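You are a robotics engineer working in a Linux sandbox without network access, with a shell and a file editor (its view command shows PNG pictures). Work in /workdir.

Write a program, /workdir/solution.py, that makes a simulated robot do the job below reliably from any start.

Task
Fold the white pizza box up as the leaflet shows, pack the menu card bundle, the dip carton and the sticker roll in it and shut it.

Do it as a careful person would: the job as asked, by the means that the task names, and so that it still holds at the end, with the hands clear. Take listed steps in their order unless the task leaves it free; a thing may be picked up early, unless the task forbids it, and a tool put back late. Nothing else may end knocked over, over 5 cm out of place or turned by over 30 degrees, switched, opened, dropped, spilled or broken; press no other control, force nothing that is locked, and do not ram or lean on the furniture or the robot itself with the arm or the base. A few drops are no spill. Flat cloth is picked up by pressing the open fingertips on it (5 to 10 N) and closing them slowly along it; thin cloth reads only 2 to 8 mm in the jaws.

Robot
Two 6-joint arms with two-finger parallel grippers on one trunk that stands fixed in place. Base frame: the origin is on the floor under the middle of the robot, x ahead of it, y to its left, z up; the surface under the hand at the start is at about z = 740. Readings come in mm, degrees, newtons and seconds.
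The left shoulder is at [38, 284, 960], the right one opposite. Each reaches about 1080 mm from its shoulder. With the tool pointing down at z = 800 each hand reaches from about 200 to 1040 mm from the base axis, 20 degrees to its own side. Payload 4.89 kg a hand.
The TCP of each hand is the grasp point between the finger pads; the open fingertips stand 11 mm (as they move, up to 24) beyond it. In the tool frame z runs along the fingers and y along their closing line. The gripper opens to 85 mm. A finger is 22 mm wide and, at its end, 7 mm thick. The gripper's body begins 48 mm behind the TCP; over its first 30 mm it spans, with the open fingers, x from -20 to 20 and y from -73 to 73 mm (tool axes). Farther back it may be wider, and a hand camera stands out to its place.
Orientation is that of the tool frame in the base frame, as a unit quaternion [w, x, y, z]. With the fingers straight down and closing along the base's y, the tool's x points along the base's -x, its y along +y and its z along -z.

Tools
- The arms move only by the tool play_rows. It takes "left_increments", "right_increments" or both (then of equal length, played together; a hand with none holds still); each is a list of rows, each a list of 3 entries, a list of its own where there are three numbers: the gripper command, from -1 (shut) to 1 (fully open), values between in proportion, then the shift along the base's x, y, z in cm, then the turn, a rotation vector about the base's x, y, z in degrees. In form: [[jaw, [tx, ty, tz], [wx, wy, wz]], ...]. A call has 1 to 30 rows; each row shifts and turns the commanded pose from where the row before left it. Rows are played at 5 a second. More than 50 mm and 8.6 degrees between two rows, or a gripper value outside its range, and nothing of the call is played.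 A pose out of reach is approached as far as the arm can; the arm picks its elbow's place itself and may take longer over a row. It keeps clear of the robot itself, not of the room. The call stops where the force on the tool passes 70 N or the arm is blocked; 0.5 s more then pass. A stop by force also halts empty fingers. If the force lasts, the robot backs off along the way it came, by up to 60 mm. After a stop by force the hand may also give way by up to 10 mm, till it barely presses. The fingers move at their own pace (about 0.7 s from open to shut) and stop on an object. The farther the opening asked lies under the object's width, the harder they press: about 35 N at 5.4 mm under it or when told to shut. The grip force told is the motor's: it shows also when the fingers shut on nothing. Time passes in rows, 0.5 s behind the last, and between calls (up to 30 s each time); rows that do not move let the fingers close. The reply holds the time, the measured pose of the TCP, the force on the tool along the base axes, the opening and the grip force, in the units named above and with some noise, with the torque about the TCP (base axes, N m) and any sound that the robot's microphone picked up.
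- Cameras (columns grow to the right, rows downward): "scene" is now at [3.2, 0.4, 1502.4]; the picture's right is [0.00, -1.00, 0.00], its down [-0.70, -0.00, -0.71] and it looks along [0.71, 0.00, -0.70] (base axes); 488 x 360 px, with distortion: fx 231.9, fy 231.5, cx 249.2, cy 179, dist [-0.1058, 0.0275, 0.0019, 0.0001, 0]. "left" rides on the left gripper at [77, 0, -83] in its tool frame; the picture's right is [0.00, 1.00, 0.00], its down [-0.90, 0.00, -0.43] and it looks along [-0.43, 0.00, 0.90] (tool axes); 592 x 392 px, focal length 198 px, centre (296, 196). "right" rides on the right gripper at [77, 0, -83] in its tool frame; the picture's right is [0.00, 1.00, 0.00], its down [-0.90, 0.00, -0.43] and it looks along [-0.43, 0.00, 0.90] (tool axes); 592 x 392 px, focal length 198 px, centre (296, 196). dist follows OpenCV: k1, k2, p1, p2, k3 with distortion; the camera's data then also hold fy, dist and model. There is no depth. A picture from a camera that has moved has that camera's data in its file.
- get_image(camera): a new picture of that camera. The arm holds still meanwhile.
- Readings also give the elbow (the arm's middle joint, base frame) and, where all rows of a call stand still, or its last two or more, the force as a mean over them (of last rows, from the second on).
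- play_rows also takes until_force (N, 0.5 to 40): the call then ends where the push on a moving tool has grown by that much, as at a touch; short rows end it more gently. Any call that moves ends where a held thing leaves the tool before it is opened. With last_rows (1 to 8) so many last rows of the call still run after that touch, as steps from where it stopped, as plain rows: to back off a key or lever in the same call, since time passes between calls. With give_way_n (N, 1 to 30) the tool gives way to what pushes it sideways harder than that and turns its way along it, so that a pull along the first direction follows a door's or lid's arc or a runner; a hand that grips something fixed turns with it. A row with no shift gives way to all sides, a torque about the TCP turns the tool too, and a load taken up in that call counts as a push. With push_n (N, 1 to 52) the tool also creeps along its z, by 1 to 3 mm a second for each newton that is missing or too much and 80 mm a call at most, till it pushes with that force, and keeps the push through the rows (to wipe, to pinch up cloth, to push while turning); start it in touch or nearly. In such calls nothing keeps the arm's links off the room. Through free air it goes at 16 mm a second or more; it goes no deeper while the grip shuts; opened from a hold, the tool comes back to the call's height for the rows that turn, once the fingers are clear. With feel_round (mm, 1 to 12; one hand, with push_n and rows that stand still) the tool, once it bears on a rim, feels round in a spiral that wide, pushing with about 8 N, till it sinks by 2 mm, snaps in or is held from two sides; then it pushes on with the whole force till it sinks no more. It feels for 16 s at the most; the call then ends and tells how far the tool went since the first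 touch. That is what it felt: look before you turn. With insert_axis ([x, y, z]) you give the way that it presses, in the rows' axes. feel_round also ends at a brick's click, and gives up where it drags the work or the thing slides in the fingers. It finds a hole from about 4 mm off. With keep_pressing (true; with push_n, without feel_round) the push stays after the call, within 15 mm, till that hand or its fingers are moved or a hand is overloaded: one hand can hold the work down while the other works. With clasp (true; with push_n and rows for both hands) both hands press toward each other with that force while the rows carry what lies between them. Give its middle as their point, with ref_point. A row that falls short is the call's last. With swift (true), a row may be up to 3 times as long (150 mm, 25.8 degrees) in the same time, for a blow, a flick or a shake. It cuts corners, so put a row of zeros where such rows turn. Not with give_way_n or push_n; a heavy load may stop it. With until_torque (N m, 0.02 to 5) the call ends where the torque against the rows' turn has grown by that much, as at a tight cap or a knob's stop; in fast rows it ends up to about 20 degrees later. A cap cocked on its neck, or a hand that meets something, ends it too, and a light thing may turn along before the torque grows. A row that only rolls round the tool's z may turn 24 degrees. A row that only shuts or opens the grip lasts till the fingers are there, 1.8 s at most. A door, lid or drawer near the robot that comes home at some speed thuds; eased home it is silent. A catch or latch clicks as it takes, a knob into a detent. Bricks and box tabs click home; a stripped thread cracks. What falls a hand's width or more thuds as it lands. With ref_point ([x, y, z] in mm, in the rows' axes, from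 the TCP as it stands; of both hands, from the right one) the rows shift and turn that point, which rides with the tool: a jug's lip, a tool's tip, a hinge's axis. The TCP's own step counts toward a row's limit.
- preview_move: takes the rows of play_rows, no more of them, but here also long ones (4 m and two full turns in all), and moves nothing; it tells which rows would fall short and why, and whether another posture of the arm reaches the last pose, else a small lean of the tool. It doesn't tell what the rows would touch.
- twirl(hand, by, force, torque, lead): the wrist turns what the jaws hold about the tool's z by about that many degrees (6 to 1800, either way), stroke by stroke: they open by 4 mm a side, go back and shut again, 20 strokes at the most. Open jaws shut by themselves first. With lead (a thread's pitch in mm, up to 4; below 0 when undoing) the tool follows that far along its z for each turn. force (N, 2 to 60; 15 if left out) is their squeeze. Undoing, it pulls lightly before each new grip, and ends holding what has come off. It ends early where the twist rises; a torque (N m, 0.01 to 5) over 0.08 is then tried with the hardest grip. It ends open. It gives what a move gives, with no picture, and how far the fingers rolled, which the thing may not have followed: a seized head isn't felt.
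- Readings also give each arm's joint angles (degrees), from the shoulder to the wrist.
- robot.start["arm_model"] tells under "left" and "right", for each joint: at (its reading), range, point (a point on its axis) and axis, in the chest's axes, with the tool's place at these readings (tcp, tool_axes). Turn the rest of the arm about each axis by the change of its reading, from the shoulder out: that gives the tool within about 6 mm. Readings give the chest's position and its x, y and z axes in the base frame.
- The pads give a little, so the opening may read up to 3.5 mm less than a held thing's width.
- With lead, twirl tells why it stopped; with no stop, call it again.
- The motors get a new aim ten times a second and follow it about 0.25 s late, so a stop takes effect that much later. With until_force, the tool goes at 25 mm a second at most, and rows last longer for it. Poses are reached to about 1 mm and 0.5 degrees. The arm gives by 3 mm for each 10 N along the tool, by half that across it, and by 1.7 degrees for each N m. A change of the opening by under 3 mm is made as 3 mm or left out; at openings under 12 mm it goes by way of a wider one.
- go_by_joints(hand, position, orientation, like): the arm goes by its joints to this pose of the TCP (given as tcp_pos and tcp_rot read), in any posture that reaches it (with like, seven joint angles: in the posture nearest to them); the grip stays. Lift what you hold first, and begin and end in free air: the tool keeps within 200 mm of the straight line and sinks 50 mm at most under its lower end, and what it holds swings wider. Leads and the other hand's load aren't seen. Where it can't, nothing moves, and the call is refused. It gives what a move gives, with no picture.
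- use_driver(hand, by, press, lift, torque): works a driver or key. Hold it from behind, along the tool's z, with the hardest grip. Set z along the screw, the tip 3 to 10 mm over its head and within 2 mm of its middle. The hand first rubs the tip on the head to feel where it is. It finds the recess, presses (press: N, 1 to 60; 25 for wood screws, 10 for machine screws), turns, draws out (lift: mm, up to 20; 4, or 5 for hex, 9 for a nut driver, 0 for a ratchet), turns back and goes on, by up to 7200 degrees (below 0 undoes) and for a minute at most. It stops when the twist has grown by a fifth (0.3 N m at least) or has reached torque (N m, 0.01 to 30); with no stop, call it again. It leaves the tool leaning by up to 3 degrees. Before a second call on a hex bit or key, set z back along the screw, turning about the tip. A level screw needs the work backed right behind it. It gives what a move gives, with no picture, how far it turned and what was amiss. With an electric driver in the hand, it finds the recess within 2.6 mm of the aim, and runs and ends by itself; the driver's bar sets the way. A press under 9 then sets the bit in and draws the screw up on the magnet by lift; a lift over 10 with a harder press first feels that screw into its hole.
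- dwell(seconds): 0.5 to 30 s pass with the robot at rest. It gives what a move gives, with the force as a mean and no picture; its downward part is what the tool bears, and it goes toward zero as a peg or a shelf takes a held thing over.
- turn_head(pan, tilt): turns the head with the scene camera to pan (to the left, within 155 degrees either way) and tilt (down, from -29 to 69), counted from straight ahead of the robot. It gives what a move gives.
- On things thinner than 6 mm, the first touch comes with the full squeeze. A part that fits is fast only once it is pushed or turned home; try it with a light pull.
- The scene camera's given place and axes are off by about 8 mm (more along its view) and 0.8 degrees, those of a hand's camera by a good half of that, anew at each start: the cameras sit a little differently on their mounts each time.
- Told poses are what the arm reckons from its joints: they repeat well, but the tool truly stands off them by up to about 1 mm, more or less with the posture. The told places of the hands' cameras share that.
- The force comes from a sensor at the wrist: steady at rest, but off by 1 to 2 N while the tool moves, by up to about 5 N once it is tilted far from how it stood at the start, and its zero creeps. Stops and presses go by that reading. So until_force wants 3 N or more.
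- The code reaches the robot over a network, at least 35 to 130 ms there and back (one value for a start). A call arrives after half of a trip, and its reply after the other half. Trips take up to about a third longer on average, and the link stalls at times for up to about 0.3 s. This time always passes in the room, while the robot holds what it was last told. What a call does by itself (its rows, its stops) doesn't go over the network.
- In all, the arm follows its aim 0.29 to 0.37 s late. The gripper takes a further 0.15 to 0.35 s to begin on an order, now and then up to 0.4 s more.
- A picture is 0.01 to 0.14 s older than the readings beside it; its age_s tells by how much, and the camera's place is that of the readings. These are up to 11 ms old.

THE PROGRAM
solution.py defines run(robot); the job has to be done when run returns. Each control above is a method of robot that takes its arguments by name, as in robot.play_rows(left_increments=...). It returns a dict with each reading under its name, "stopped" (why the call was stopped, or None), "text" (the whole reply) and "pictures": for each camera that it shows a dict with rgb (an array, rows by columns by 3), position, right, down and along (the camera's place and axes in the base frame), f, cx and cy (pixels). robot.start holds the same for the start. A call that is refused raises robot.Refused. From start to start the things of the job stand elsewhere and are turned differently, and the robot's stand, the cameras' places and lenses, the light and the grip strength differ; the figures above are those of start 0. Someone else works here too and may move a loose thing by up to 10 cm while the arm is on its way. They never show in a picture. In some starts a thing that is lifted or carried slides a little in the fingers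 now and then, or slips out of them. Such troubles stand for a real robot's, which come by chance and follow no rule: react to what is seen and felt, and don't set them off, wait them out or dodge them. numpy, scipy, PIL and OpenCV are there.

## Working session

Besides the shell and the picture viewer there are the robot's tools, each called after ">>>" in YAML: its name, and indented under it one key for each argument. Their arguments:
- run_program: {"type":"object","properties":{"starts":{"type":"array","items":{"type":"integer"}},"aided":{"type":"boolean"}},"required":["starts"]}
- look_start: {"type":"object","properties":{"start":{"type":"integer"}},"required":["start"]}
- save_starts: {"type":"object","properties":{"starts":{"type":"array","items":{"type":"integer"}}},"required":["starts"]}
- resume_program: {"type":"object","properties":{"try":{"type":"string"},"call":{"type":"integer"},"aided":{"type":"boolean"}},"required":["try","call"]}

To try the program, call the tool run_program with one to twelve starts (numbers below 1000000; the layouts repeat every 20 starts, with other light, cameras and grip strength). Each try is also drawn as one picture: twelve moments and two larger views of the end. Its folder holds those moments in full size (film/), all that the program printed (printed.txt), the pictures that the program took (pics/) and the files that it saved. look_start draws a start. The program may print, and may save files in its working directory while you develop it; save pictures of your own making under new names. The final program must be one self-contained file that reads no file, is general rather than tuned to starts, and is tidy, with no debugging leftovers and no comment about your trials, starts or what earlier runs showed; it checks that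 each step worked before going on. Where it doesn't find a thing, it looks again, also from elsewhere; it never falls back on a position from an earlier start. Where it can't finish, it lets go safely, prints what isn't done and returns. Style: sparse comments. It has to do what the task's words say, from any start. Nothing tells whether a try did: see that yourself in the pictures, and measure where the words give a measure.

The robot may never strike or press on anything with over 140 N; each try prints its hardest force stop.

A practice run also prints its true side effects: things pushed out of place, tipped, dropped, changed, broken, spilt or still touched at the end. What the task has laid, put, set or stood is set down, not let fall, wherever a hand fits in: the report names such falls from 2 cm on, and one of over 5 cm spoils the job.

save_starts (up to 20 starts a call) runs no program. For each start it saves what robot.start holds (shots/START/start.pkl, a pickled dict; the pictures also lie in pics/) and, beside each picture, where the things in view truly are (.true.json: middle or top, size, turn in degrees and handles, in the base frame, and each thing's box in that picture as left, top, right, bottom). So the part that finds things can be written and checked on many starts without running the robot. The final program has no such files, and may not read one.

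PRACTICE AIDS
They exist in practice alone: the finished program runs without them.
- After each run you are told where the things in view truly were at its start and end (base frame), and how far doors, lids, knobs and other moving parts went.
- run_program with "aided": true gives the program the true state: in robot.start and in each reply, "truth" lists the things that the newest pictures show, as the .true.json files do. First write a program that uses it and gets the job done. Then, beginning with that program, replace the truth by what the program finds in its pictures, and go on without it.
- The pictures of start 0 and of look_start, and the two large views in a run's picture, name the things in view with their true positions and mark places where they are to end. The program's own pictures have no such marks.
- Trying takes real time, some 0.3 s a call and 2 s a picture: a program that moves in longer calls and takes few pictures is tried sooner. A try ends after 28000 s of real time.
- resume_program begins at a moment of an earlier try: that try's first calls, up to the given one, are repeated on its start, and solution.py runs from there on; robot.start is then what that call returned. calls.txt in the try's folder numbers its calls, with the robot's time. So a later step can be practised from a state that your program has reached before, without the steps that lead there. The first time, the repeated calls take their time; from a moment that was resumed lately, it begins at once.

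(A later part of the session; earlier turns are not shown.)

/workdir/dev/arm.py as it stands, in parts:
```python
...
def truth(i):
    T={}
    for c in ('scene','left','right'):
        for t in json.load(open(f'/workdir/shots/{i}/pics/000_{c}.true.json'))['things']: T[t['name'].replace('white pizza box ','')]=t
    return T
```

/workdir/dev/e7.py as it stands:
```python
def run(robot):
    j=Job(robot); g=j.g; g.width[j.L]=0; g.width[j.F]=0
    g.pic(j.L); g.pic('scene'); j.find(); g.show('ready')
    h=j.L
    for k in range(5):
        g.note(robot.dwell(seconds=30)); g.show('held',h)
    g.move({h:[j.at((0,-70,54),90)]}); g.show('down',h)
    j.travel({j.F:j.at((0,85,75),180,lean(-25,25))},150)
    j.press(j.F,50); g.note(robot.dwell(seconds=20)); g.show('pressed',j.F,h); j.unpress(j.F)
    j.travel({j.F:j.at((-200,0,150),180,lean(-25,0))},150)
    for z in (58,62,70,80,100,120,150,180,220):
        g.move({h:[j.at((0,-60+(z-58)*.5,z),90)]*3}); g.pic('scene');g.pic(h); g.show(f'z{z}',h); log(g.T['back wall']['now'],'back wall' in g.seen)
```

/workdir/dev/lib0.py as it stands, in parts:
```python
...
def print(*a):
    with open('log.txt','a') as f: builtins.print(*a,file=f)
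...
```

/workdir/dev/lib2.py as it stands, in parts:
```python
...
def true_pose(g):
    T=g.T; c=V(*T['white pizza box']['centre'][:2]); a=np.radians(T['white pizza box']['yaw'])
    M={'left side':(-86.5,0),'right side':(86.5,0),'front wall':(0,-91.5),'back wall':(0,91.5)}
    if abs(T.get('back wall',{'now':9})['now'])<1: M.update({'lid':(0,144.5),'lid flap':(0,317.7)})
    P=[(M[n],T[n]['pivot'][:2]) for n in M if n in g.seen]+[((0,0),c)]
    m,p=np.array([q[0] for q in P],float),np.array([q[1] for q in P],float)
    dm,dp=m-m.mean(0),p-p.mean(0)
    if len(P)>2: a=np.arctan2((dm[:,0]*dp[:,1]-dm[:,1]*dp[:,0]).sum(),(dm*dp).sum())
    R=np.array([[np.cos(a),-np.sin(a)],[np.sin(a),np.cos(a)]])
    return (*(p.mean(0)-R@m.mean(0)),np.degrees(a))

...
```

```bash
cd /workdir; cat dev/arm.py dev/clear.py; cat tmp/lay.py | head -40
```

```text
import numpy as np, pickle, json
from scipy.spatial.transform import Rotation as Rot
S=pickle.load(open('/workdir/shots/16/start.pkl','rb')); MOD=S['arm_model']; IDX=[0,1,3,4,5,6]
def fk(h,q):
    m=MOD[h]; R=np.eye(3); t=np.array([0,0,960.]); P=[];A=[]
    for k,i in enumerate(IDX):
        a=np.array(m['axis'][i]);p=np.array(m['point'][i]); P.append(R@p+t); A.append(R@a)
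        r=Rot.from_rotvec(a/np.linalg.norm(a)*(q[k]-m['at'][i]),degrees=True).as_matrix()
        t=t+R@(p-r@p); R=R@r
    return R@np.array(m['tcp'])+t,R@np.array(m['tool_axes']).T,np.array(P),np.array(A)
def ik(h,p,R,q=None):
    q=np.array([MOD[h]['at'][i] for i in IDX],float) if q is None else q.copy()
    for it in range(100):
        p0,R0,P,A=fk(h,q)
        e=np.r_[p-p0,200*Rot.from_matrix(R@R0.T).as_rotvec()]
        if np.linalg.norm(e)<0.3: break
        J=np.r_[np.cross(A,p0-P).T,200*A.T]
        d=np.degrees(J.T@np.linalg.solve(J@J.T+25*np.eye(6),e)); q+=d*min(1,20/np.abs(d).max())
    return q,np.linalg.norm(e)
def seg(a,b,r,name):
    n=int(np.linalg.norm(b-a)/max(r*.5,5))+2
    return [(*(a+(b-a)*k),r,name) for k in np.linspace(0,1,n)]
NAMES=['upper','elbow','fore','w1','w2','w3','grip','cam','finger']
def body(h,p,R,w=0,q=None):
    q,e=ik(h,p,R,q); p0,R0,P,A=fk(h,q)
    n=P[4]-P[3]; n/=np.linalg.norm(n); x,y,z=R.T
    el=P[2]; o=seg(P[1],el+131*n,56,0)+seg(el-10*n,el+160*n,60,1)+seg(el,P[3],42,2)+seg(P[3]-20*n,P[3]+70*n,43,3)
    d=P[5]-P[4]; d/=np.linalg.norm(d)
    o+=seg(P[4]-20*d,P[4]+50*d,43,4)+seg(P[5]-20*z,p-150*z,43,5)+seg(p-150*z,p-100*z,40,6)
    o+=seg(p-65*z-45*y,p-65*z+45*y,22,6)+seg(p-100*z+40*x,p-100*z+82*x,20,7)+seg(p-100*z-36*x,p-100*z-37*x,20,7)
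    for s in (-1,1): o+=seg(p+14*z+s*(w/2+2)*y,p-15*z+s*(w/2+4)*y,11,8)+seg(p-15*z+s*(w/2+4)*y,p-55*z+s*55*y,14,8)
    return np.array(o),q,e
def gap(a,b):
    D=np.linalg.norm(a[:,None,:3]-b[None,:,:3],axis=2)-a[:,None,3]-b[None,:,3]
    i,j=np.unravel_index(D.argmin(),D.shape)
    return D[i,j],NAMES[int(a[i,4])]+'-'+NAMES[int(b[j,4])]
def truth(i):
    T={}
    for c in ('scene','left','right'):
        for t in json.load(open(f'/workdir/shots/{i}/pics/000_{c}.true.json'))['things']: T[t['name'].replace('white pizza box ','')]=t
    return T
import sys; sys.path.insert(0,'/workdir/dev')
from arm import *
exec(open('/workdir/dev/lib2.py').read())
LAY=[(*truth(i)['white pizza box']['centre'][:2],truth(i)['white pizza box']['yaw']) for i in range(20)]
def job(l):
    j=Job.__new__(Job); j.table=740.; j.place(*l); return j
def check(f,lay=LAY):
    out=[]
    for l in lay:
        j=job(l); worst=(1e9,'')
        for pair in f(j):
            B={h:body(h,*p) for h,p in pair.items()}
            g=gap(B['left'][0],B['right'][0])
            for h in B:
                q=B[h][1]
                if B[h][2]>1: g=(-999,'reach')
                elif abs(q[5])>173: g=(-998,'roll')
            worst=min(worst,g)
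        out.append(worst)
    return ' '.join('%d'%g[0] for g in out)+' | '+str(min(out)[1])
import pickle,json,numpy as np,cv2
def ortho(p,res=3,z=740):
    xs=np.arange(1300,250,-res); ys=np.arange(900,-900,-res)
    P=np.stack(np.broadcast_arrays(xs[:,None],ys[None,:],z),-1).astype(float)-np.array(p['position'])
    c=P@np.array([p['right'],p['down'],p['along']]).T
    x,y=c[...,0]/c[...,2],c[...,1]/c[...,2]
    d=p.get('dist')
    if d is not None:
        r=x*x+y*y; k=1+d[0]*r+d[1]*r*r
        x,y=x*k+2*d[2]*x*y+d[3]*(r+2*x*x),y*k+d[2]*(r+2*y*y)+2*d[3]*x*y
    u=(x*p['f']+p['cx']).astype('f4'); v=(y*p.get('fy',p['f'])+p['cy']).astype('f4'); u[c[...,2]<1]=-9
    return cv2.remap(np.ascontiguousarray(p['rgb'][...,::-1]),u,v,cv2.INTER_LINEAR)
ims=[]
for i in range(20):
    s=pickle.load(open(f'shots/{i}/start.pkl','rb'))
    o=ortho(s['pictures']['scene'],4)
    f=lambda x,y:(int((900-y)/4),int((1300-x)/4))
    for y in (420,-420): cv2.circle(o,f(60,y),925//4,(0,255,255),1)
    cv2.drawMarker(o,f(650,0),(0,0,255),0,8)
    cv2.putText(o,str(i),(5,20),0,.7,(0,255,255),2); ims.append(o)
cv2.imwrite('tmp/m.png',np.vstack([np.hstack(ims[k:k+4]) for k in range(0,20,4)]))
```

```bash
cd /workdir; cat tmp/mont.py; python tmp/mont.py tmp/m.png 3 0.8 shots/{0,3,5,7,9,12,14,17,18}/pics/000_left.png; grep -E 'pried|let|\(-' runs/020_start16/log.txt | cut -c1-170 | sed -E -e 's/  */ /g' -e 's/ (lbe|rbe|lfe|rfe|ls|rs)=[-0-9]+//g' | tail -14
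python - <<'EOF'
import sys; sys.path.insert(0,'dev')
from arm import *
for i in range(20):
    T=truth(i); f=lambda n:(T[n].get('centre') or T[n].get('middle'))[:2] if n in T else None
    print(i,f('white pizza box'),T['white pizza box']['yaw'],'menu',f('menu card bundle'),'dip',f('dip carton'),'roll',f('sticker roll'),'leaf',f('leaflet'))
EOF
```

```text
import sys, cv2, numpy as np
def mont(files, out, cols, scale=1.0):
    ims=[cv2.imread(f) for f in files]
    ims=[cv2.resize(i,None,fx=scale,fy=scale,interpolation=cv2.INTER_CUBIC if scale>1 else cv2.INTER_AREA) for i in ims]
    h=max(i.shape[0] for i in ims); w=max(i.shape[1] for i in ims)
    rows=(len(ims)+cols-1)//cols
    M=np.zeros((rows*h,cols*w,3),np.uint8)
    for k,(i,f) in enumerate(zip(ims,files)):
        M[(k//cols)*h:(k//cols)*h+i.shape[0],(k%cols)*w:(k%cols)*w+i.shape[1]]=i
        cv2.putText(M,'/'.join(f.split('/')[-3:])[-34:],((k%cols)*w+3,(k//cols)*h+12),0,0.4,(0,255,255),1)
    cv2.imwrite(out,M)
if __name__=='__main__':
    mont(sys.argv[4:],sys.argv[1],int(sys.argv[2]),float(sys.argv[3]))
let t 17.4 | r e[ 0.1 -0.3 0.3] F[0.6 0.5 0. ] w0.0 | box 659 2 741 2.0 0
pried t 46.4 | r e[ 2.6 -1.1 2.3] F[9.2 0.3 2.9] w0.0 | box 656 2 741 2.0 0
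let t 47.6 | r e[-1.1 -0.5 -0.1] F[ 0.5 -0.8 -0.5] w0.0 | box 656 2 741 2.0 0
pried t 124.4 | r e[ 0.7 -2.9 3.1] F[ 1.1 -9.3 7.4] w0.0 | box 658 6 741 2.0 0 iw=44 wt=14
let t 125.7 | r e[ 0. 1.1 -0.2] F[ 1. 0.4 -0.2] w0.0 | box 658 6 741 2.0 0 iw=17 wt=1
(-62, 74) t 129.1 | r e[-0.2 -0.1 1.2] F[ 0. -1.2 1.7] w0.0 | box 658 6 741 1.0 0 fw=77 iw=69 wt=14
(-160, 90) t 130.4 | r e[-0.8 0.2 -0.2] F[ 0.3 -0.3 -0.9] w0.0 | box 658 6 741 1.0 0 fw=35 iw=34 wt=4
(-95, 86, 20) t 136.0 | r e[ 0.8 -0.2 0.1] F[-0.2 -1.4 0.1] w29.6 | box 658 5 741 1.0 0 fw=73 iw=43 wt=6
(-72, 76, 20) t 137.2 | r e[ 0.8 -0.6 1.2] F[-0.2 -1.6 3. ] w30.0 | box 658 5 741 1.0 0 fw=83 iw=56 wt=10
(-62, 60, 20) t 138.3 | r e[0.9 0.3 2.4] F[-1.2 -0.9 5.8] w31.3 | box 658 5 741 1.0 0 fw=90 iw=75 wt=14
(-61, 50, 14) t 139.3 | r e[ 0.7 -0.4 2.8] F[ 0.9 -0.9 4.9] w30.4 | box 658 5 741 1.0 0 fw=91 iw=94 wt=14
(-61, 40, 7) t 140.4 | r e[1.2 0.7 5.5] F[ 1.2 -0.2 9.8] w31.3 | box 658 5 741 1.0 0 fw=91 iw=104 wt=15
(-61, 30, 0) t 141.6 | r e[1.3 1.4 9.6] F[-2.6 -0.2 18.7] w35.7 | box 658 5 741 1.0 0 fw=90 iw=110 wt=18
(-61, 20, 0) t 142.5 | r e[ 1.2 2.6 12.9] F[-4. 3.2 25.4] w41.2 | box 658 5 741 1.0 0 fw=89 iw=112 wt=21
0 [698.0, -120.0] -13.0 menu [751.0, 433.0] dip [906.0, -384.0] roll [688.0, -443.0] leaf None
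1 [662.0, -16.0] -21.0 menu [778.0, 455.0] dip [669.0, -277.0] roll [807.0, -380.0] leaf None
2 [749.0, -28.0] -4.0 menu [824.0, 450.0] dip [813.0, -311.0] roll [660.0, -333.0] leaf None
3 [557.0, 7.0] 0.0 menu [640.0, 438.0] dip [514.0, -328.0] roll [740.0, -170.0] leaf [879.0, 122.0]
4 [727.0, 13.0] 12.0 menu [746.0, 489.0] dip [809.0, -241.0] roll [1022.0, -136.0] leaf None
5 [638.0, 94.0] -161.0 menu [711.0, 379.0] dip [633.0, -351.0] roll [832.0, -350.0] leaf None
6 [673.0, -14.0] -161.0 menu [745.0, 375.0] dip [649.0, -398.0] roll [528.0, -243.0] leaf None
7 [731.0, -64.0] -11.0 menu [671.0, 412.0] dip [558.0, -317.0] roll [731.0, -372.0] leaf None
8 [773.0, -269.0] 33.0 menu [690.0, 278.0] dip [726.0, -578.0] roll [587.0, -523.0] leaf None
9 [697.0, 189.0] -179.0 menu [703.0, 498.0] dip [840.0, -356.0] roll [635.0, -256.0] leaf None
10 [618.0, -12.0] -8.0 menu [730.0, 594.0] dip [531.0, -264.0] roll [729.0, -266.0] leaf None
11 [567.0, 61.0] 179.0 menu [634.0, 335.0] dip [514.0, -485.0] roll [572.0, -377.0] leaf None
12 [601.0, -23.0] -12.0 menu [505.0, 354.0] dip [616.0, -413.0] roll [899.0, -134.0] leaf None
13 [727.0, 92.0] -40.0 menu [598.0, 462.0] dip [823.0, -273.0] roll [723.0, -301.0] leaf None
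14 [694.0, -136.0] -14.0 menu [772.0, 344.0] dip [796.0, -378.0] roll [580.0, -400.0] leaf None
15 [656.0, -19.0] 27.0 menu [652.0, 433.0] dip [910.0, -225.0] roll [682.0, -403.0] leaf None
16 [656.0, 1.0] 2.0 menu [650.0, 486.0] dip [657.0, -266.0] roll [626.0, -421.0] leaf None
17 [755.0, -1.0] 32.0 menu [869.0, 408.0] dip [563.0, -262.0] roll [688.0, -315.0] leaf None
18 [598.0, -92.0] 42.0 menu [545.0, 314.0] dip [685.0, -463.0] roll [511.0, -364.0] leaf [913.0, 34.0]
19 [692.0, 15.0] 1.0 menu [715.0, 449.0] dip [840.0, -181.0] roll [697.0, -394.0] leaf None
```

View /workdir/tmp/m.png

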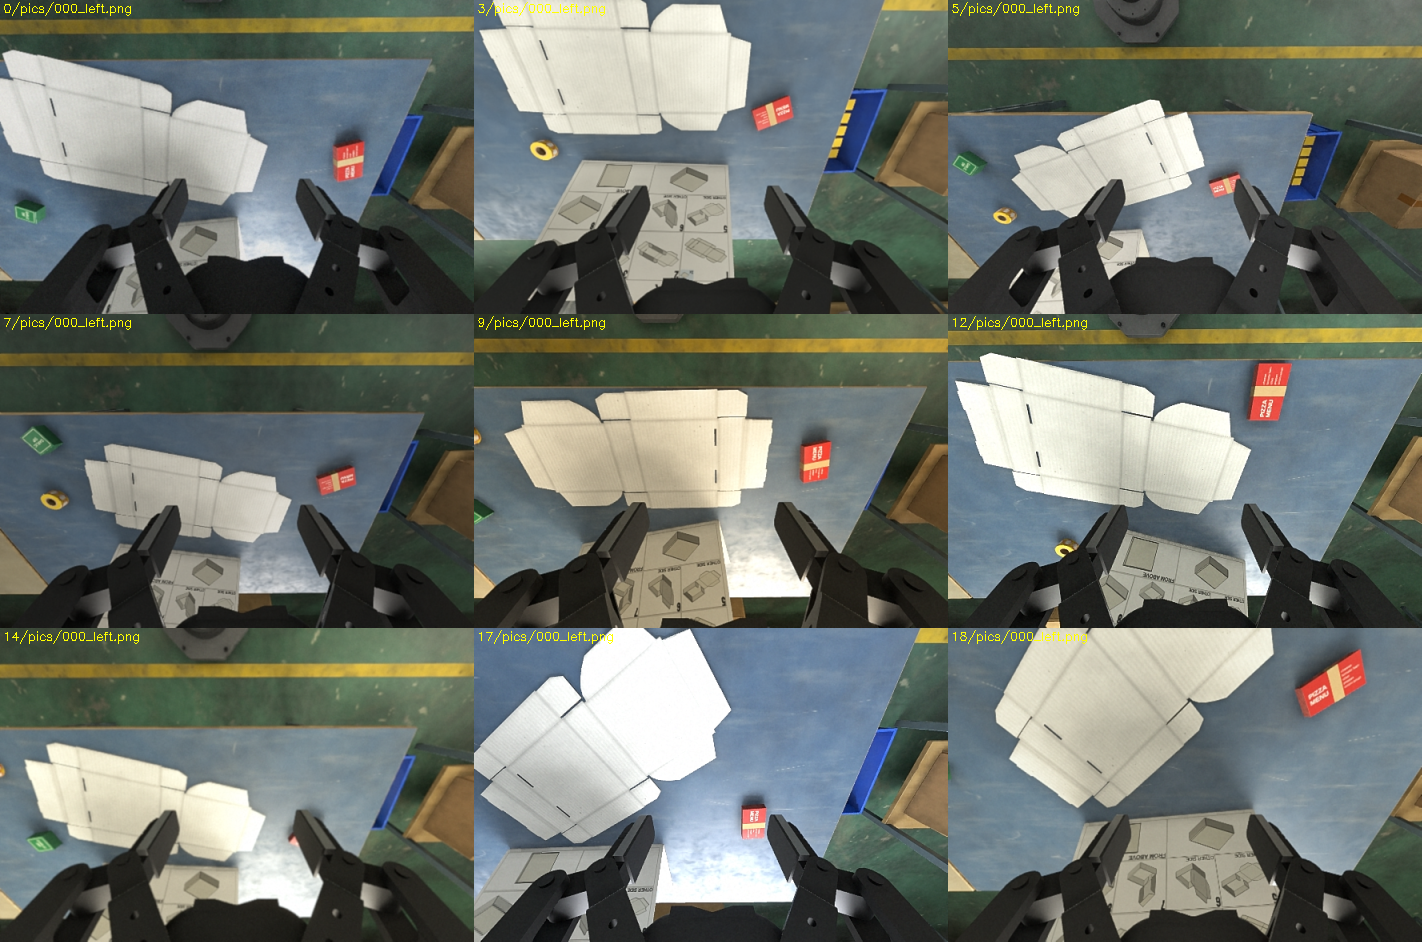

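```bash
cd /workdir; python - <<'EOF'
import sys; sys.path.insert(0,'dev')
from arm import *
for n in ('menu card bundle','dip carton','sticker roll','white pizza box','lid','inner wall'):
    print(n,{str(truth(i)[n].get('size')) for i in range(20) if n in truth(i)})
print(truth(3)['leaflet']); print(truth(3)['dip carton'])
import pickle
print([ (round(pickle.load(open(f'shots/{i}/start.pkl','rb'))['pictures']['left']['f'],1)) for i in range(20)])
s=pickle.load(open('shots/3/start.pkl','rb')); print({k:v for k,v in s['pictures']['left'].items() if k!='rgb'})
print([[int(v) for v in pickle.load(open(f'shots/{i}/start.pkl','rb'))[h+'_tcp_pos']] for i in range(0,20,2) for h in ('left','right')])
EOF
python tmp/mont.py tmp/m.png 3 0.9 shots/{3,4,12,18,8,5}/pics/000_scene.png
```

```text
menu card bundle {'[90.0, 54.0, 18.0]'}
dip carton {'[50.0, 50.0, 24.0]'}
sticker roll {'[52.0, 52.0, 22.0]'}
white pizza box {'[173.0, 183.0, 3.0]'}
lid {'None'}
inner wall {'None'}
{'name': 'leaflet', 'centre': [879.0, 122.0, 873.0], 'size': [420.0, 193.0, 265.0], 'yaw': -92.0, 'tilt': 0, 'foot_top_z': [740.0, 1005.0], 'box': [375, 257, 592, 392]}
{'name': 'dip carton', 'centre': [514.0, -328.0, 752.0], 'size': [50.0, 50.0, 24.0], 'yaw': -14.0, 'tilt': 0, 'foot_top_z': [740.0, 764.0], 'box': [255, 108, 294, 151]}
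[198.1, 198.1, 198.1, 198.1, 198.1, 198.1, 198.1, 198.1, 198.1, 198.1, 198.1, 198.1, 198.1, 198.1, 198.1, 198.1, 198.1, 198.1, 198.1, 198.1]
{'position': array([ 566.9,  279.4, 1155.6]), 'right': array([ 1.e-04,  1.e+00, -8.e-04]), 'down': array([9.031e-01, 3.000e-04, 4.294e-01]), 'along': array([ 4.294e-01, -8.000e-04, -9.031e-01]), 'f': 198.1, 'cx': 296.0, 'cy': 196.0, 'age_s': 0.018}
[[659, 186, 982], [669, -356, 1072], [567, 193, 1041], [579, -272, 1062], [597, 228, 1006], [654, -321, 1038], [532, 176, 991], [544, -321, 1023], [644, 57, 981], [458, -494, 1074], [618, 200, 1035], [647, -279, 1004], [586, 202, 987], [706, -364, 1008], [539, 154, 1001], [483, -345, 1049], [565, 194, 1069], [659, -364, 1007], [655, 70, 983], [583, -412, 986]]
```

View /workdir/tmp/m.png

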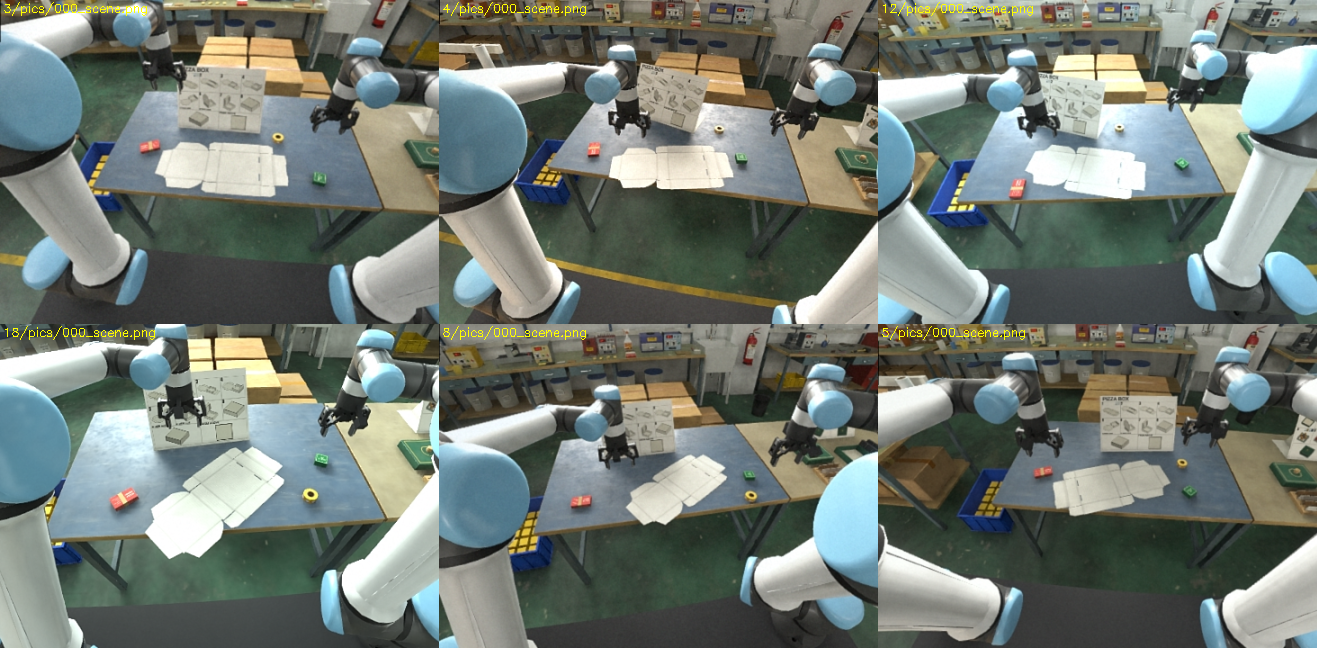

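```bash
cd /workdir; mkdir -p src; cat > src/a_base.py <<'EOF'
"""Fold a pizza box from its flat blank, pack three things in it and shut it.

Box frame: origin under the middle of the box's floor, y toward the lid, x away
from the robot, z up. Lengths are in mm, angles in degrees, forces in newtons.
"""
import re

import cv2
import numpy as np
from scipy.optimize import least_squares
from scipy.spatial.transform import Rotation

HANDS = ("left", "right")
X, Y, Z = UPRIGHT = np.eye(3)
ZERO = np.zeros(3)
DOWN = np.diag([-1.0, 1.0, -1.0])
ARM_AXIS = {"left": np.array([60.0, 420.0]), "right": np.array([60.0, -420.0])}
TABLE = 740.0


class Trouble(Exception):
    """A move went wrong; the step can be tried again."""


class Unfinished(Exception):
    """The job cannot go on."""


def vec(*values):
    return np.array(values, float)


def sind(angle):
    return np.sin(np.radians(angle))


def cosd(angle):
    return np.cos(np.radians(angle))


def heading(direction):
    return np.degrees(np.arctan2(direction[1], direction[0]))


def wrap(angle, period=360):
    return (angle + period / 2) % period - period / 2


def rot(axis, angle=1.0):
    return Rotation.from_rotvec(np.asarray(axis, float) * angle, degrees=True).as_matrix()


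def rotvec(matrix):
    return Rotation.from_matrix(matrix).as_rotvec(degrees=True)


def lean(toward_x, toward_y):
    return rot(vec(-toward_y, toward_x, 0))


def finger_length(opening):
    """How far the fingertips stand beyond the TCP."""
    return float(np.interp(opening, [0, 21, 43, 64, 85], [24.5, 24.6, 22.8, 18.6, 11.5]))


class Rig:
    """Both arms. A goal is (TCP position, rotation, opening)."""

    def __init__(self, robot):
        self.robot = robot
        self.reading = robot.start
        self.aim = {h: (*self.pose(h), min(85.0, robot.start[h + "_width"])) for h in HANDS}
        self.clicks = 0

    def call(self, control, **arguments):
        reply = getattr(self.robot, control)(**arguments)
        if "left_tcp_pos" in reply:
            self.reading = reply
        for sounds in re.findall(r"heard:(.*)", reply["text"]):
            self.clicks += sounds.count("click")
        return reply

    def pose(self, hand):
        w, *xyz = self.reading[hand + "_tcp_rot"]
        return vec(*self.reading[hand + "_tcp_pos"]), Rotation.from_quat([*xyz, w]).as_matrix()

    def tip(self, hand):
        p, R = self.pose(hand)
        return p + R[:, 2] * finger_length(self.aim[hand][2])

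    def shifted(self, hand, shift=ZERO, opening=None):
        p, R, w = self.aim[hand]
        return p + shift, R, w if opening is None else opening

    def wait(self, seconds):
        self.call("dwell", seconds=seconds)

    def _cut(self, hand, path, step):
        (p0, R0, _), goals = self.aim[hand], []
        for p, R, w in path:
            turn = rotvec(R @ R0.T)
            n = int(np.ceil(max(1, np.linalg.norm(p - p0) / step, np.linalg.norm(turn) / 8.4)))
            goals += [(p0 + (p - p0) * k / n, rot(turn, k / n) @ R0, w) for k in range(1, n + 1)]
            p0, R0 = p, R
        return goals

    def _rows(self, hand, goals):
        rows = []
        for goal in goals:
            (p0, R0, _), (p, R, w) = self.aim[hand], goal
            rows.append([w / 42.5 - 1, ((p - p0) / 10).tolist(), rotvec(R @ R0.T).tolist()])
            self.aim[hand] = goal
        return rows

    def move(self, paths, step=45, carrying=False, **options):
        """Play a list of goals for each hand; True if a touch ended the move."""
        todo = {h: self._cut(h, path, step) for h, path in paths.items()}
        n = max(map(len, todo.values()))
        todo = {h: goals + goals[-1:] * (n - len(goals)) for h, goals in todo.items()}
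        for first in range(0, n, 30):
            rows = {h + "_increments": self._rows(h, goals[first:first + 30]) for h, goals in todo.items()}
            stopped = self.call("play_rows", **rows, **options)["stopped"]
            if not stopped:
                continue
            for h in todo:
                self.aim[h] = (*self.pose(h), self.aim[h][2])
            if "held thing" in stopped and not carrying:
                row = first + int(re.search(r"row (\d+)", stopped).group(1))
                return self.move({h: goals[max(row - 2, 0):] for h, goals in todo.items()}, step, **options)
            if "until_force" in options and "held thing" not in stopped:
                return True
            raise Trouble(stopped)
        return False

    def grip(self, hand, opening):
        self.move({hand: [self.shifted(hand, opening=opening)] * 5})

    def travel(self, goals, height, **options):
        """Up to that height of the TCP, across and down; the wrist never rolls the long way."""
        paths = {}
        for hand, (p, R, w) in goals.items():
            p0, R0, w0 = self.aim[hand]
            roll0, roll = heading(-R0[:, 0]), heading(-R[:, 0])
            tilt0, tilt = rotvec(R0 @ DOWN @ rot(Z, -roll0)), rotvec(R @ DOWN @ rot(Z, -roll))
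            start, end = vec(*p0[:2], max(height, p0[2])), vec(*p[:2], max(height, p[2]))
            n = int(np.ceil(max(1, np.linalg.norm(end - start) / 45,
                                (abs(roll - roll0) + np.linalg.norm(tilt - tilt0)) / 8.4)))
            across = [(start + (end - start) * k,
                       rot(tilt0 + (tilt - tilt0) * k) @ rot(Z, roll0 + (roll - roll0) * k) @ DOWN, w)
                      for k in np.arange(1, n + 1) / n]
            paths[hand] = [(start, R0, w0)] * int(start[2] > p0[2]) + across + [(p, R, w)]
        self.move(paths, **options)


EOF
cat > src/d_fold.py <<'EOF'
class Folder:
    """The steps of the leaflet. One hand holds the card down while the other folds."""

    def __init__(self, rig, eyes):
        self.rig, self.eyes, self.box = rig, eyes, eyes.box
        self.lid_hand, self.front_hand = HANDS[::self.box.sign]

    def other(self, hand):
        return HANDS[1 - HANDS.index(hand)]

    def at(self, place, tilt=UPRIGHT, opening=0, corner=ZERO, roll=0):
        """Goal that puts a corner of the fingertips at a place in the box frame."""
        box = self.box
        tcp = vec(*place) - tilt @ (corner - finger_length(opening) * Z)
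        return box.world(tcp), box.axes @ tilt @ rot(Z, roll) @ DOWN @ np.diag([1, box.sign, 1]), opening

    def travel(self, goals, height=145):
        self.rig.travel(goals, self.box.origin[2] + height)

    def viewpoint(self, hand, clear_of=None):
        side, y = (1, 240) if hand == self.lid_hand else (-1, -30)
        if clear_of is not None:
            y = side * max(side * y, side * clear_of + 140)
        return self.at((55, y, max(175, self.box.height() + 45 * (side > 0))), lean(0, 10 * side))

    def withdraw(self, first):
        for hand in (first, self.other(first)):
            self.rig.move({hand: [self.rig.shifted(hand, 35 * Z)]})
            self.rig.aim[hand] = (*self.rig.pose(hand), self.rig.aim[hand][2])
            beside = self.box.local(self.rig.tip(self.other(hand)))[1]
            self.travel({hand: self.viewpoint(hand, beside)})

    def step(self, what, action, done, tries=4):
        for _ in range(tries):
            try:
                action()
            except Trouble:
                self.rig.move({h: [self.rig.shifted(h, 70 * Z)] for h in HANDS})
            self.travel({h: self.viewpoint(h) for h in HANDS}, self.box.height() + 70)
            if done():
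                return
        raise Unfinished(what)

    def press(self, hand, place, tilt, newton, corner=ZERO, roll=0):
        """Come down on the card at that place and stay pressing."""
        rig = self.rig
        p, R, w = self.at(place, tilt, 0, corner, roll)
        self.travel({hand: (p + 25 * Z, R, w)})
        if not rig.move({hand: [(p - 12 * Z, R, w)]}, until_force=3) or abs(rig.pose(hand)[0][2] - p[2]) > 9:
            raise Trouble("the card is not under the hand")
        # The arm stretches outward as it bears down; drawing back keeps the card in place.
        back = np.append(ARM_AXIS[hand] - p[:2], 0)
        back *= 0.07 * newton / np.linalg.norm(back)
        rig.move({hand: [rig.shifted(hand, back * k) for k in (0.3, 0.6, 0.85, 1, 1)]},
                 push_n=newton, keep_pressing=True, insert_axis=[0, 0, -1])

    def hold(self, hand, place, tilt, newton, corner=ZERO, roll=0):
        worker, expected = self.other(hand), self.box.world(vec(*place))
        self.travel({worker: self.viewpoint(worker, place[1])})
        self.press(hand, place, tilt, newton, corner, roll)
        self.eyes.look([worker])
        if np.linalg.norm(self.box.world(vec(*place)) - expected) > 12:
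            raise Trouble("the box has moved")

    def pry(self, hand, hinge, outward, length, roll, top=55):
        """Bite into a flat panel's edge and lever it up; it springs back to some 20 degrees."""
        rig, tilt = self.rig, rot(np.cross(Z, outward), 4)

        def edge(angle, radius, up):
            place = (vec(*hinge, 1.5 + up) + (radius * cosd(angle) + 1.5 * sind(angle)) * outward
                     + (radius * sind(angle) - 1.5 * cosd(angle)) * Z)
            return self.at(place, tilt, 0, -11 * outward, roll)

        self.travel({hand: edge(0, length + 6, 10)})
        touched = rig.move({hand: [edge(0, length + 6, -6)]}, until_force=3)
        level = min(rig.aim[hand][0][2] - edge(0, length + 6, 0)[0][2], 1.5) - 1 if touched else -2
        rig.move({hand: [edge(0, length - bite, level) for bite in (0, 5, 10)]})
        rig.move({hand: [edge(a, length - np.interp(a, [15, 55], [10, 6]), level) for a in np.linspace(0, top, 7)[1:]]})
        rig.move({hand: [edge(0.8 * top, length, level), edge(0.55 * top, length + 8, level)]})

    def sweep(self, hand, hinge, outward, length, roll, start, top, seconds, aside=ZERO):
        """Push a raised panel over and hold it: the crease keeps some 0.6 of that angle."""
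        def face(angle, gap=0.0):
            depth = np.interp(angle, [30, 90], [18, 13])
            radius, drop = (length - depth, 0) if angle > 90 else (length, depth)
            place = (vec(*hinge, 1.5) + (radius * cosd(angle) + 1.5 * sind(angle) + gap) * outward
                     + (radius * sind(angle) - 1.5 * cosd(angle) - drop) * Z)
            place[2] = max(place[2], 4)
            return self.at(place + aside * np.clip((angle - 60) / 50, 0, 1), UPRIGHT, 0, -11 * outward, roll)

        begin = face(start, length * (1 - cosd(start)) + 6)
        if np.linalg.norm(begin[0] - self.rig.aim[hand][0]) > 60:
            self.travel({hand: begin})
        angles = np.linspace(start, top, int((top - start) / 10) + 2)
        self.rig.move({hand: [begin] + [face(a, np.interp(a, [start, 80], [-3, 0])) for a in angles]})
        self.rig.wait(seconds)
        p, R, w = face(min(70, 0.45 * top), 8)
        self.rig.move({hand: [face(a) for a in np.linspace(top, 95, 4)[1:]] + [(p + 35 * Z, R, w)]})

    def fold(self, name, holder, spot, hinge, outward, length, top, enough, roll=0, aside=ZERO):
        worker, angles = self.other(holder), self.box.angles
        extra = iter((0, 8, 14, 14))

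        def action():
            self.hold(holder, (*spot, 3), lean(0, 25 if holder == self.lid_hand else -25), 40)
            start = min(angles[name], 60)
            if start < 18:
                self.pry(worker, hinge, outward, length, roll)
            more = next(extra) if start >= 60 else 0
            self.sweep(worker, hinge, outward, length, roll, max(start, 22), min(top + more, 180), 6, aside)
            self.withdraw(worker)

        self.step(f"the {name} is not folded", action, lambda: self.eyes.look(HANDS, [name])[name] >= enough)

    def sides(self):
        for word, s in SIDES:
            self.fold(f"{word} side", self.lid_hand, (-45 * s, 25), (86.5 * s, 20), s * X, 53.5, 160, 84, aside=-55 * Y)

    def wings_and_flap(self):
        for word, s in SIDES:
            self.fold(f"{word} wing", self.front_hand, (-45 * s, 220), (82 * s, 225), s * X, 44, 176, 94, aside=50 * Y)
        self.fold("flap", self.front_hand, (0, 200), (0, 317.7), Y, 44, 104, 42, roll=-90)

    def ear(self, side, end, wall):
        up, inward = vec(side * cosd(wall), 0, sind(wall)), vec(-side * sind(wall), 0, cosd(wall))

        def face(angle, radius=44, height=9):
            along = end * Y * cosd(angle) + inward * sind(angle)
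            normal = end * Y * sind(angle) - inward * cosd(angle)
            level = vec(*normal[:2], 0) / np.linalg.norm(normal[:2])
            place = vec(side * 86.5, end * 88.2, 1.5) + height * up + radius * along + 1.5 * normal
            return self.at(place + level * (11 * abs(level[0]) + 9 * abs(level[1])))

        hand = self.front_hand
        self.travel({hand: face(-45, 40, 20)}, 95)
        self.rig.move({hand: [face(a, 44, np.interp(a, [0, 90], [20, 9])) for a in np.linspace(-25, 155, 14)]})
        self.rig.wait(2)
        self.rig.move({hand: [face(a) for a in (135, 115, 95, 75, 62)]})
        self.rig.move({hand: [self.rig.shifted(hand, 60 * Z)]})

    def ears(self):
        angles = self.box.angles
        ears = {f"{word} {which} ear": (s, end, f"{word} side")
                for word, s in SIDES for which, end in (("front", -1), ("back", 1))}

        def action():
            self.hold(self.lid_hand, (0, 215, 3), lean(0, 15), 30, roll=-90)
            for name, (s, end, wall) in ears.items():
                if angles[name] < 70:
                    self.ear(s, end, angles[wall])
            self.withdraw(self.front_hand)

        self.step("the ears are not folded in", action, lambda: min(self.eyes.look(HANDS, ears).values()) >= 70)

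    def front(self):
        rig, hand, helper, x = self.rig, self.front_hand, self.lid_hand, 40

        def straddle(y, z, tilt, opening):
            return self.at((x, y, z), lean(0, -tilt), opening, -opening / 2 * Y)

        def action():
            self.hold(helper, (0, 50, 3), lean(0, 25), 35)
            if self.box.angles["front wall"] < 20:
                if self.box.angles["inner wall"] < 12:
                    self.pry(hand, (0, -148), -Y, 53.5, 90, top=60)
                else:
                    self.travel({hand: self.at((0, -215, 4), corner=11 * Y, roll=90)})
                over = ((-206, 4), (-196, 4), (-190, 14), (-183, 26), (-174, 38), (-163, 50), (-150, 60), (-135, 68),
                        (-120, 73), (-105, 76), (-90, 77), (-75, 77), (-62, 74), (-90, 80), (-120, 85), (-160, 90))
                rig.move({hand: [self.at((0, y, z), corner=11 * Y, roll=90) for y, z in over]})
            # The outer finger stands the front wall up, the inner one lays the inner wall over.
            self.travel({hand: straddle(-235, 18, 40, 50)}, 125)
            for key in ((-195, 29, 40, 50), (-165, 38, 40, 50), (-135, 42, 40, 50), (-115, 44, 40, 50), (-96, 45, 40, 50),
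                        (-95, 45, 28, 46), (-95, 43, 16, 40), (-95, 39, 7, 34), (-95, 32, 0, 30)):
                rig.move({hand: [straddle(*key)]}, step=15)
            rig.move({hand: [self.at((x, -88, 28), opening=w) for w in (20, 20, 20, 20, 0, 0, 0, 0)]})
            rig.move({hand: [self.at((x, -88, 18))]})
            rig.move({hand: [self.at((x, -88, 18), opening=16)] * 4 + [self.at((x, -88, 12), opening=16)]})
            rig.grip(hand, 10)
            rig.move({helper: [rig.shifted(helper, 35 * Z)]})
            self.press(helper, (-55, -87, 58), lean(-30, 15), 35, -11 * X)
            rig.grip(hand, 0)
            rig.grip(hand, 24)
            rig.wait(1)
            self.withdraw(helper)

        def seat():
            self.press(hand, (0, -88, 56), UPRIGHT, 40, roll=90)
            rig.wait(1)
            self.withdraw(hand)

        def locked():
            if self.eyes.front_stands() and rig.clicks < 2:
                seat()
            return self.eyes.front_stands() and rig.clicks >= 2

        rig.clicks = 0
        self.step("the inner wall's tabs have not clicked home", action, locked)

    def hold_front_wall(self):
        self.hold(self.front_hand, (0, -88, 55), lean(0, -45), 25, -6.5 * Y)

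    def swing_back_wall(self, end):
        """Stand the back wall up by the flap, and let it down again to that angle."""
        rig, hand, angles = self.rig, self.lid_hand, self.box.angles
        self.hold_front_wall()
        start, flap = angles["back wall"] + angles["lid"], angles["flap"]

        def pinch(angle, opening, out=0):
            place = BACK_HINGE + rot(X, angle) @ (226.2 * Y + rot(X, flap) @ Y * (22 + out))
            return self.at(place, rot(X, angle + flap - 90), opening)

        self.travel({hand: pinch(start, 34, 40)}, self.box.height() + 70)
        rig.move({hand: [pinch(start, 34)] * 2 + [pinch(start, 0)] * 6})
        if rig.reading[hand + "_width"] < 1:
            raise Trouble("the flap is not in the jaws")
        rig.move({hand: [pinch(a, 0) for a in np.arange(start, 93, 5)]})
        rig.wait(2)
        rig.move({hand: [pinch(a, 0) for a in np.linspace(90, end, 12)]})
        rig.wait(5)
        rig.move({hand: [pinch(end, 34)] * 5 + [pinch(end, 34, 45)]})
        angles["back wall"] = end + 10
        self.travel({hand: self.viewpoint(hand)}, self.box.height() + 70)

    def back_wall(self):
        swung = []

        def action():
            self.swing_back_wall(4)
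            swung.append(True)
            self.withdraw(self.front_hand)

        self.step("the back wall is not folded", action, lambda: self.eyes.look(HANDS, LID) and swung)

    def shut(self):
        rig, hand, tucker, angles = self.rig, self.lid_hand, self.front_hand, self.box.angles

        def push(wall, lid, radius, tilt=30):
            place = BACK_HINGE + rot(X, wall) @ (53 * Y + rot(X, lid) @ vec(0, radius, -1.5))
            return self.at(place, lean(0, tilt), 85, -49 * Y)

        def corner(lid):
            """One finger on the lid, the other against the back wall."""
            return push(90, lid, 81.7 / sind(lid))

        def tuck(lid, flap, radius, gap=0):
            place = BACK_HINGE + 53 * Z + rot(X, 90 + lid) @ (173.2 * Y + rot(X, flap) @ vec(0, radius, -1.5 - gap))
            return self.at(place, lean(0, -40), 0, vec(0, 9.5, 2.5))

        def action():
            if angles["back wall"] < 30:
                self.swing_back_wall(48)
                self.eyes.look([hand], LID)
            else:
                self.hold_front_wall()
            start, flap = angles["back wall"], angles["flap"]
            self.travel({hand: push(start - 14, 0, 230, 40)}, self.box.height() + 70)
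            closing = [(start - 14, 0, 160, 40)] + [key for key in (
                (35, 0, 155, 40), (50, 0, 150, 40), (70, 5, 130, 40), (85, 10, 105, 35),
                (90, 20, 85, 30), (90, 35, 78, 30), (90, 50, 78, 30)) if key[0] > start - 10]
            rig.move({hand: [push(*key) for key in closing]}, step=15)
            rig.move({tucker: [rig.shifted(tucker, 20 * Z), self.at((0, -150, 100), lean(0, -45))]}, step=10)
            rig.move({hand: [push(90, 60, 78), push(90, 67, 82)]}, step=10)
            rig.move({tucker: [tuck(65, flap, 26, 22), tuck(65, flap, 24, 6)]})
            rig.move({tucker: [tuck(65, f, 24) for f in np.linspace(flap + 10, 118, 9)], hand: [corner(67)]}, step=8)
            down = ((68, 24), (71, 23), (74, 21), (77, 19), (80, 16))
            rig.move({tucker: [tuck(lid, 118, r) for lid, r in down], hand: [corner(lid + 1) for lid, _ in down]}, step=12)
            rig.move({tucker: [rig.shifted(tucker, self.box.axes @ vec(0, -12, 4)), self.at((0, -130, 100), lean(0, -40))]}, step=10)
            rig.move({hand: [corner(84), corner(86), corner(88)]}, step=8)
            rig.wait(1)
            rig.move({hand: [rig.shifted(hand, self.box.axes @ vec(0, 8, 10)), rig.shifted(hand, self.box.axes @ vec(0, 60, 120))]})

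        self.step("the lid is not shut", action, self.eyes.lid_is_shut)


EOF
```

```text
(no output)
```

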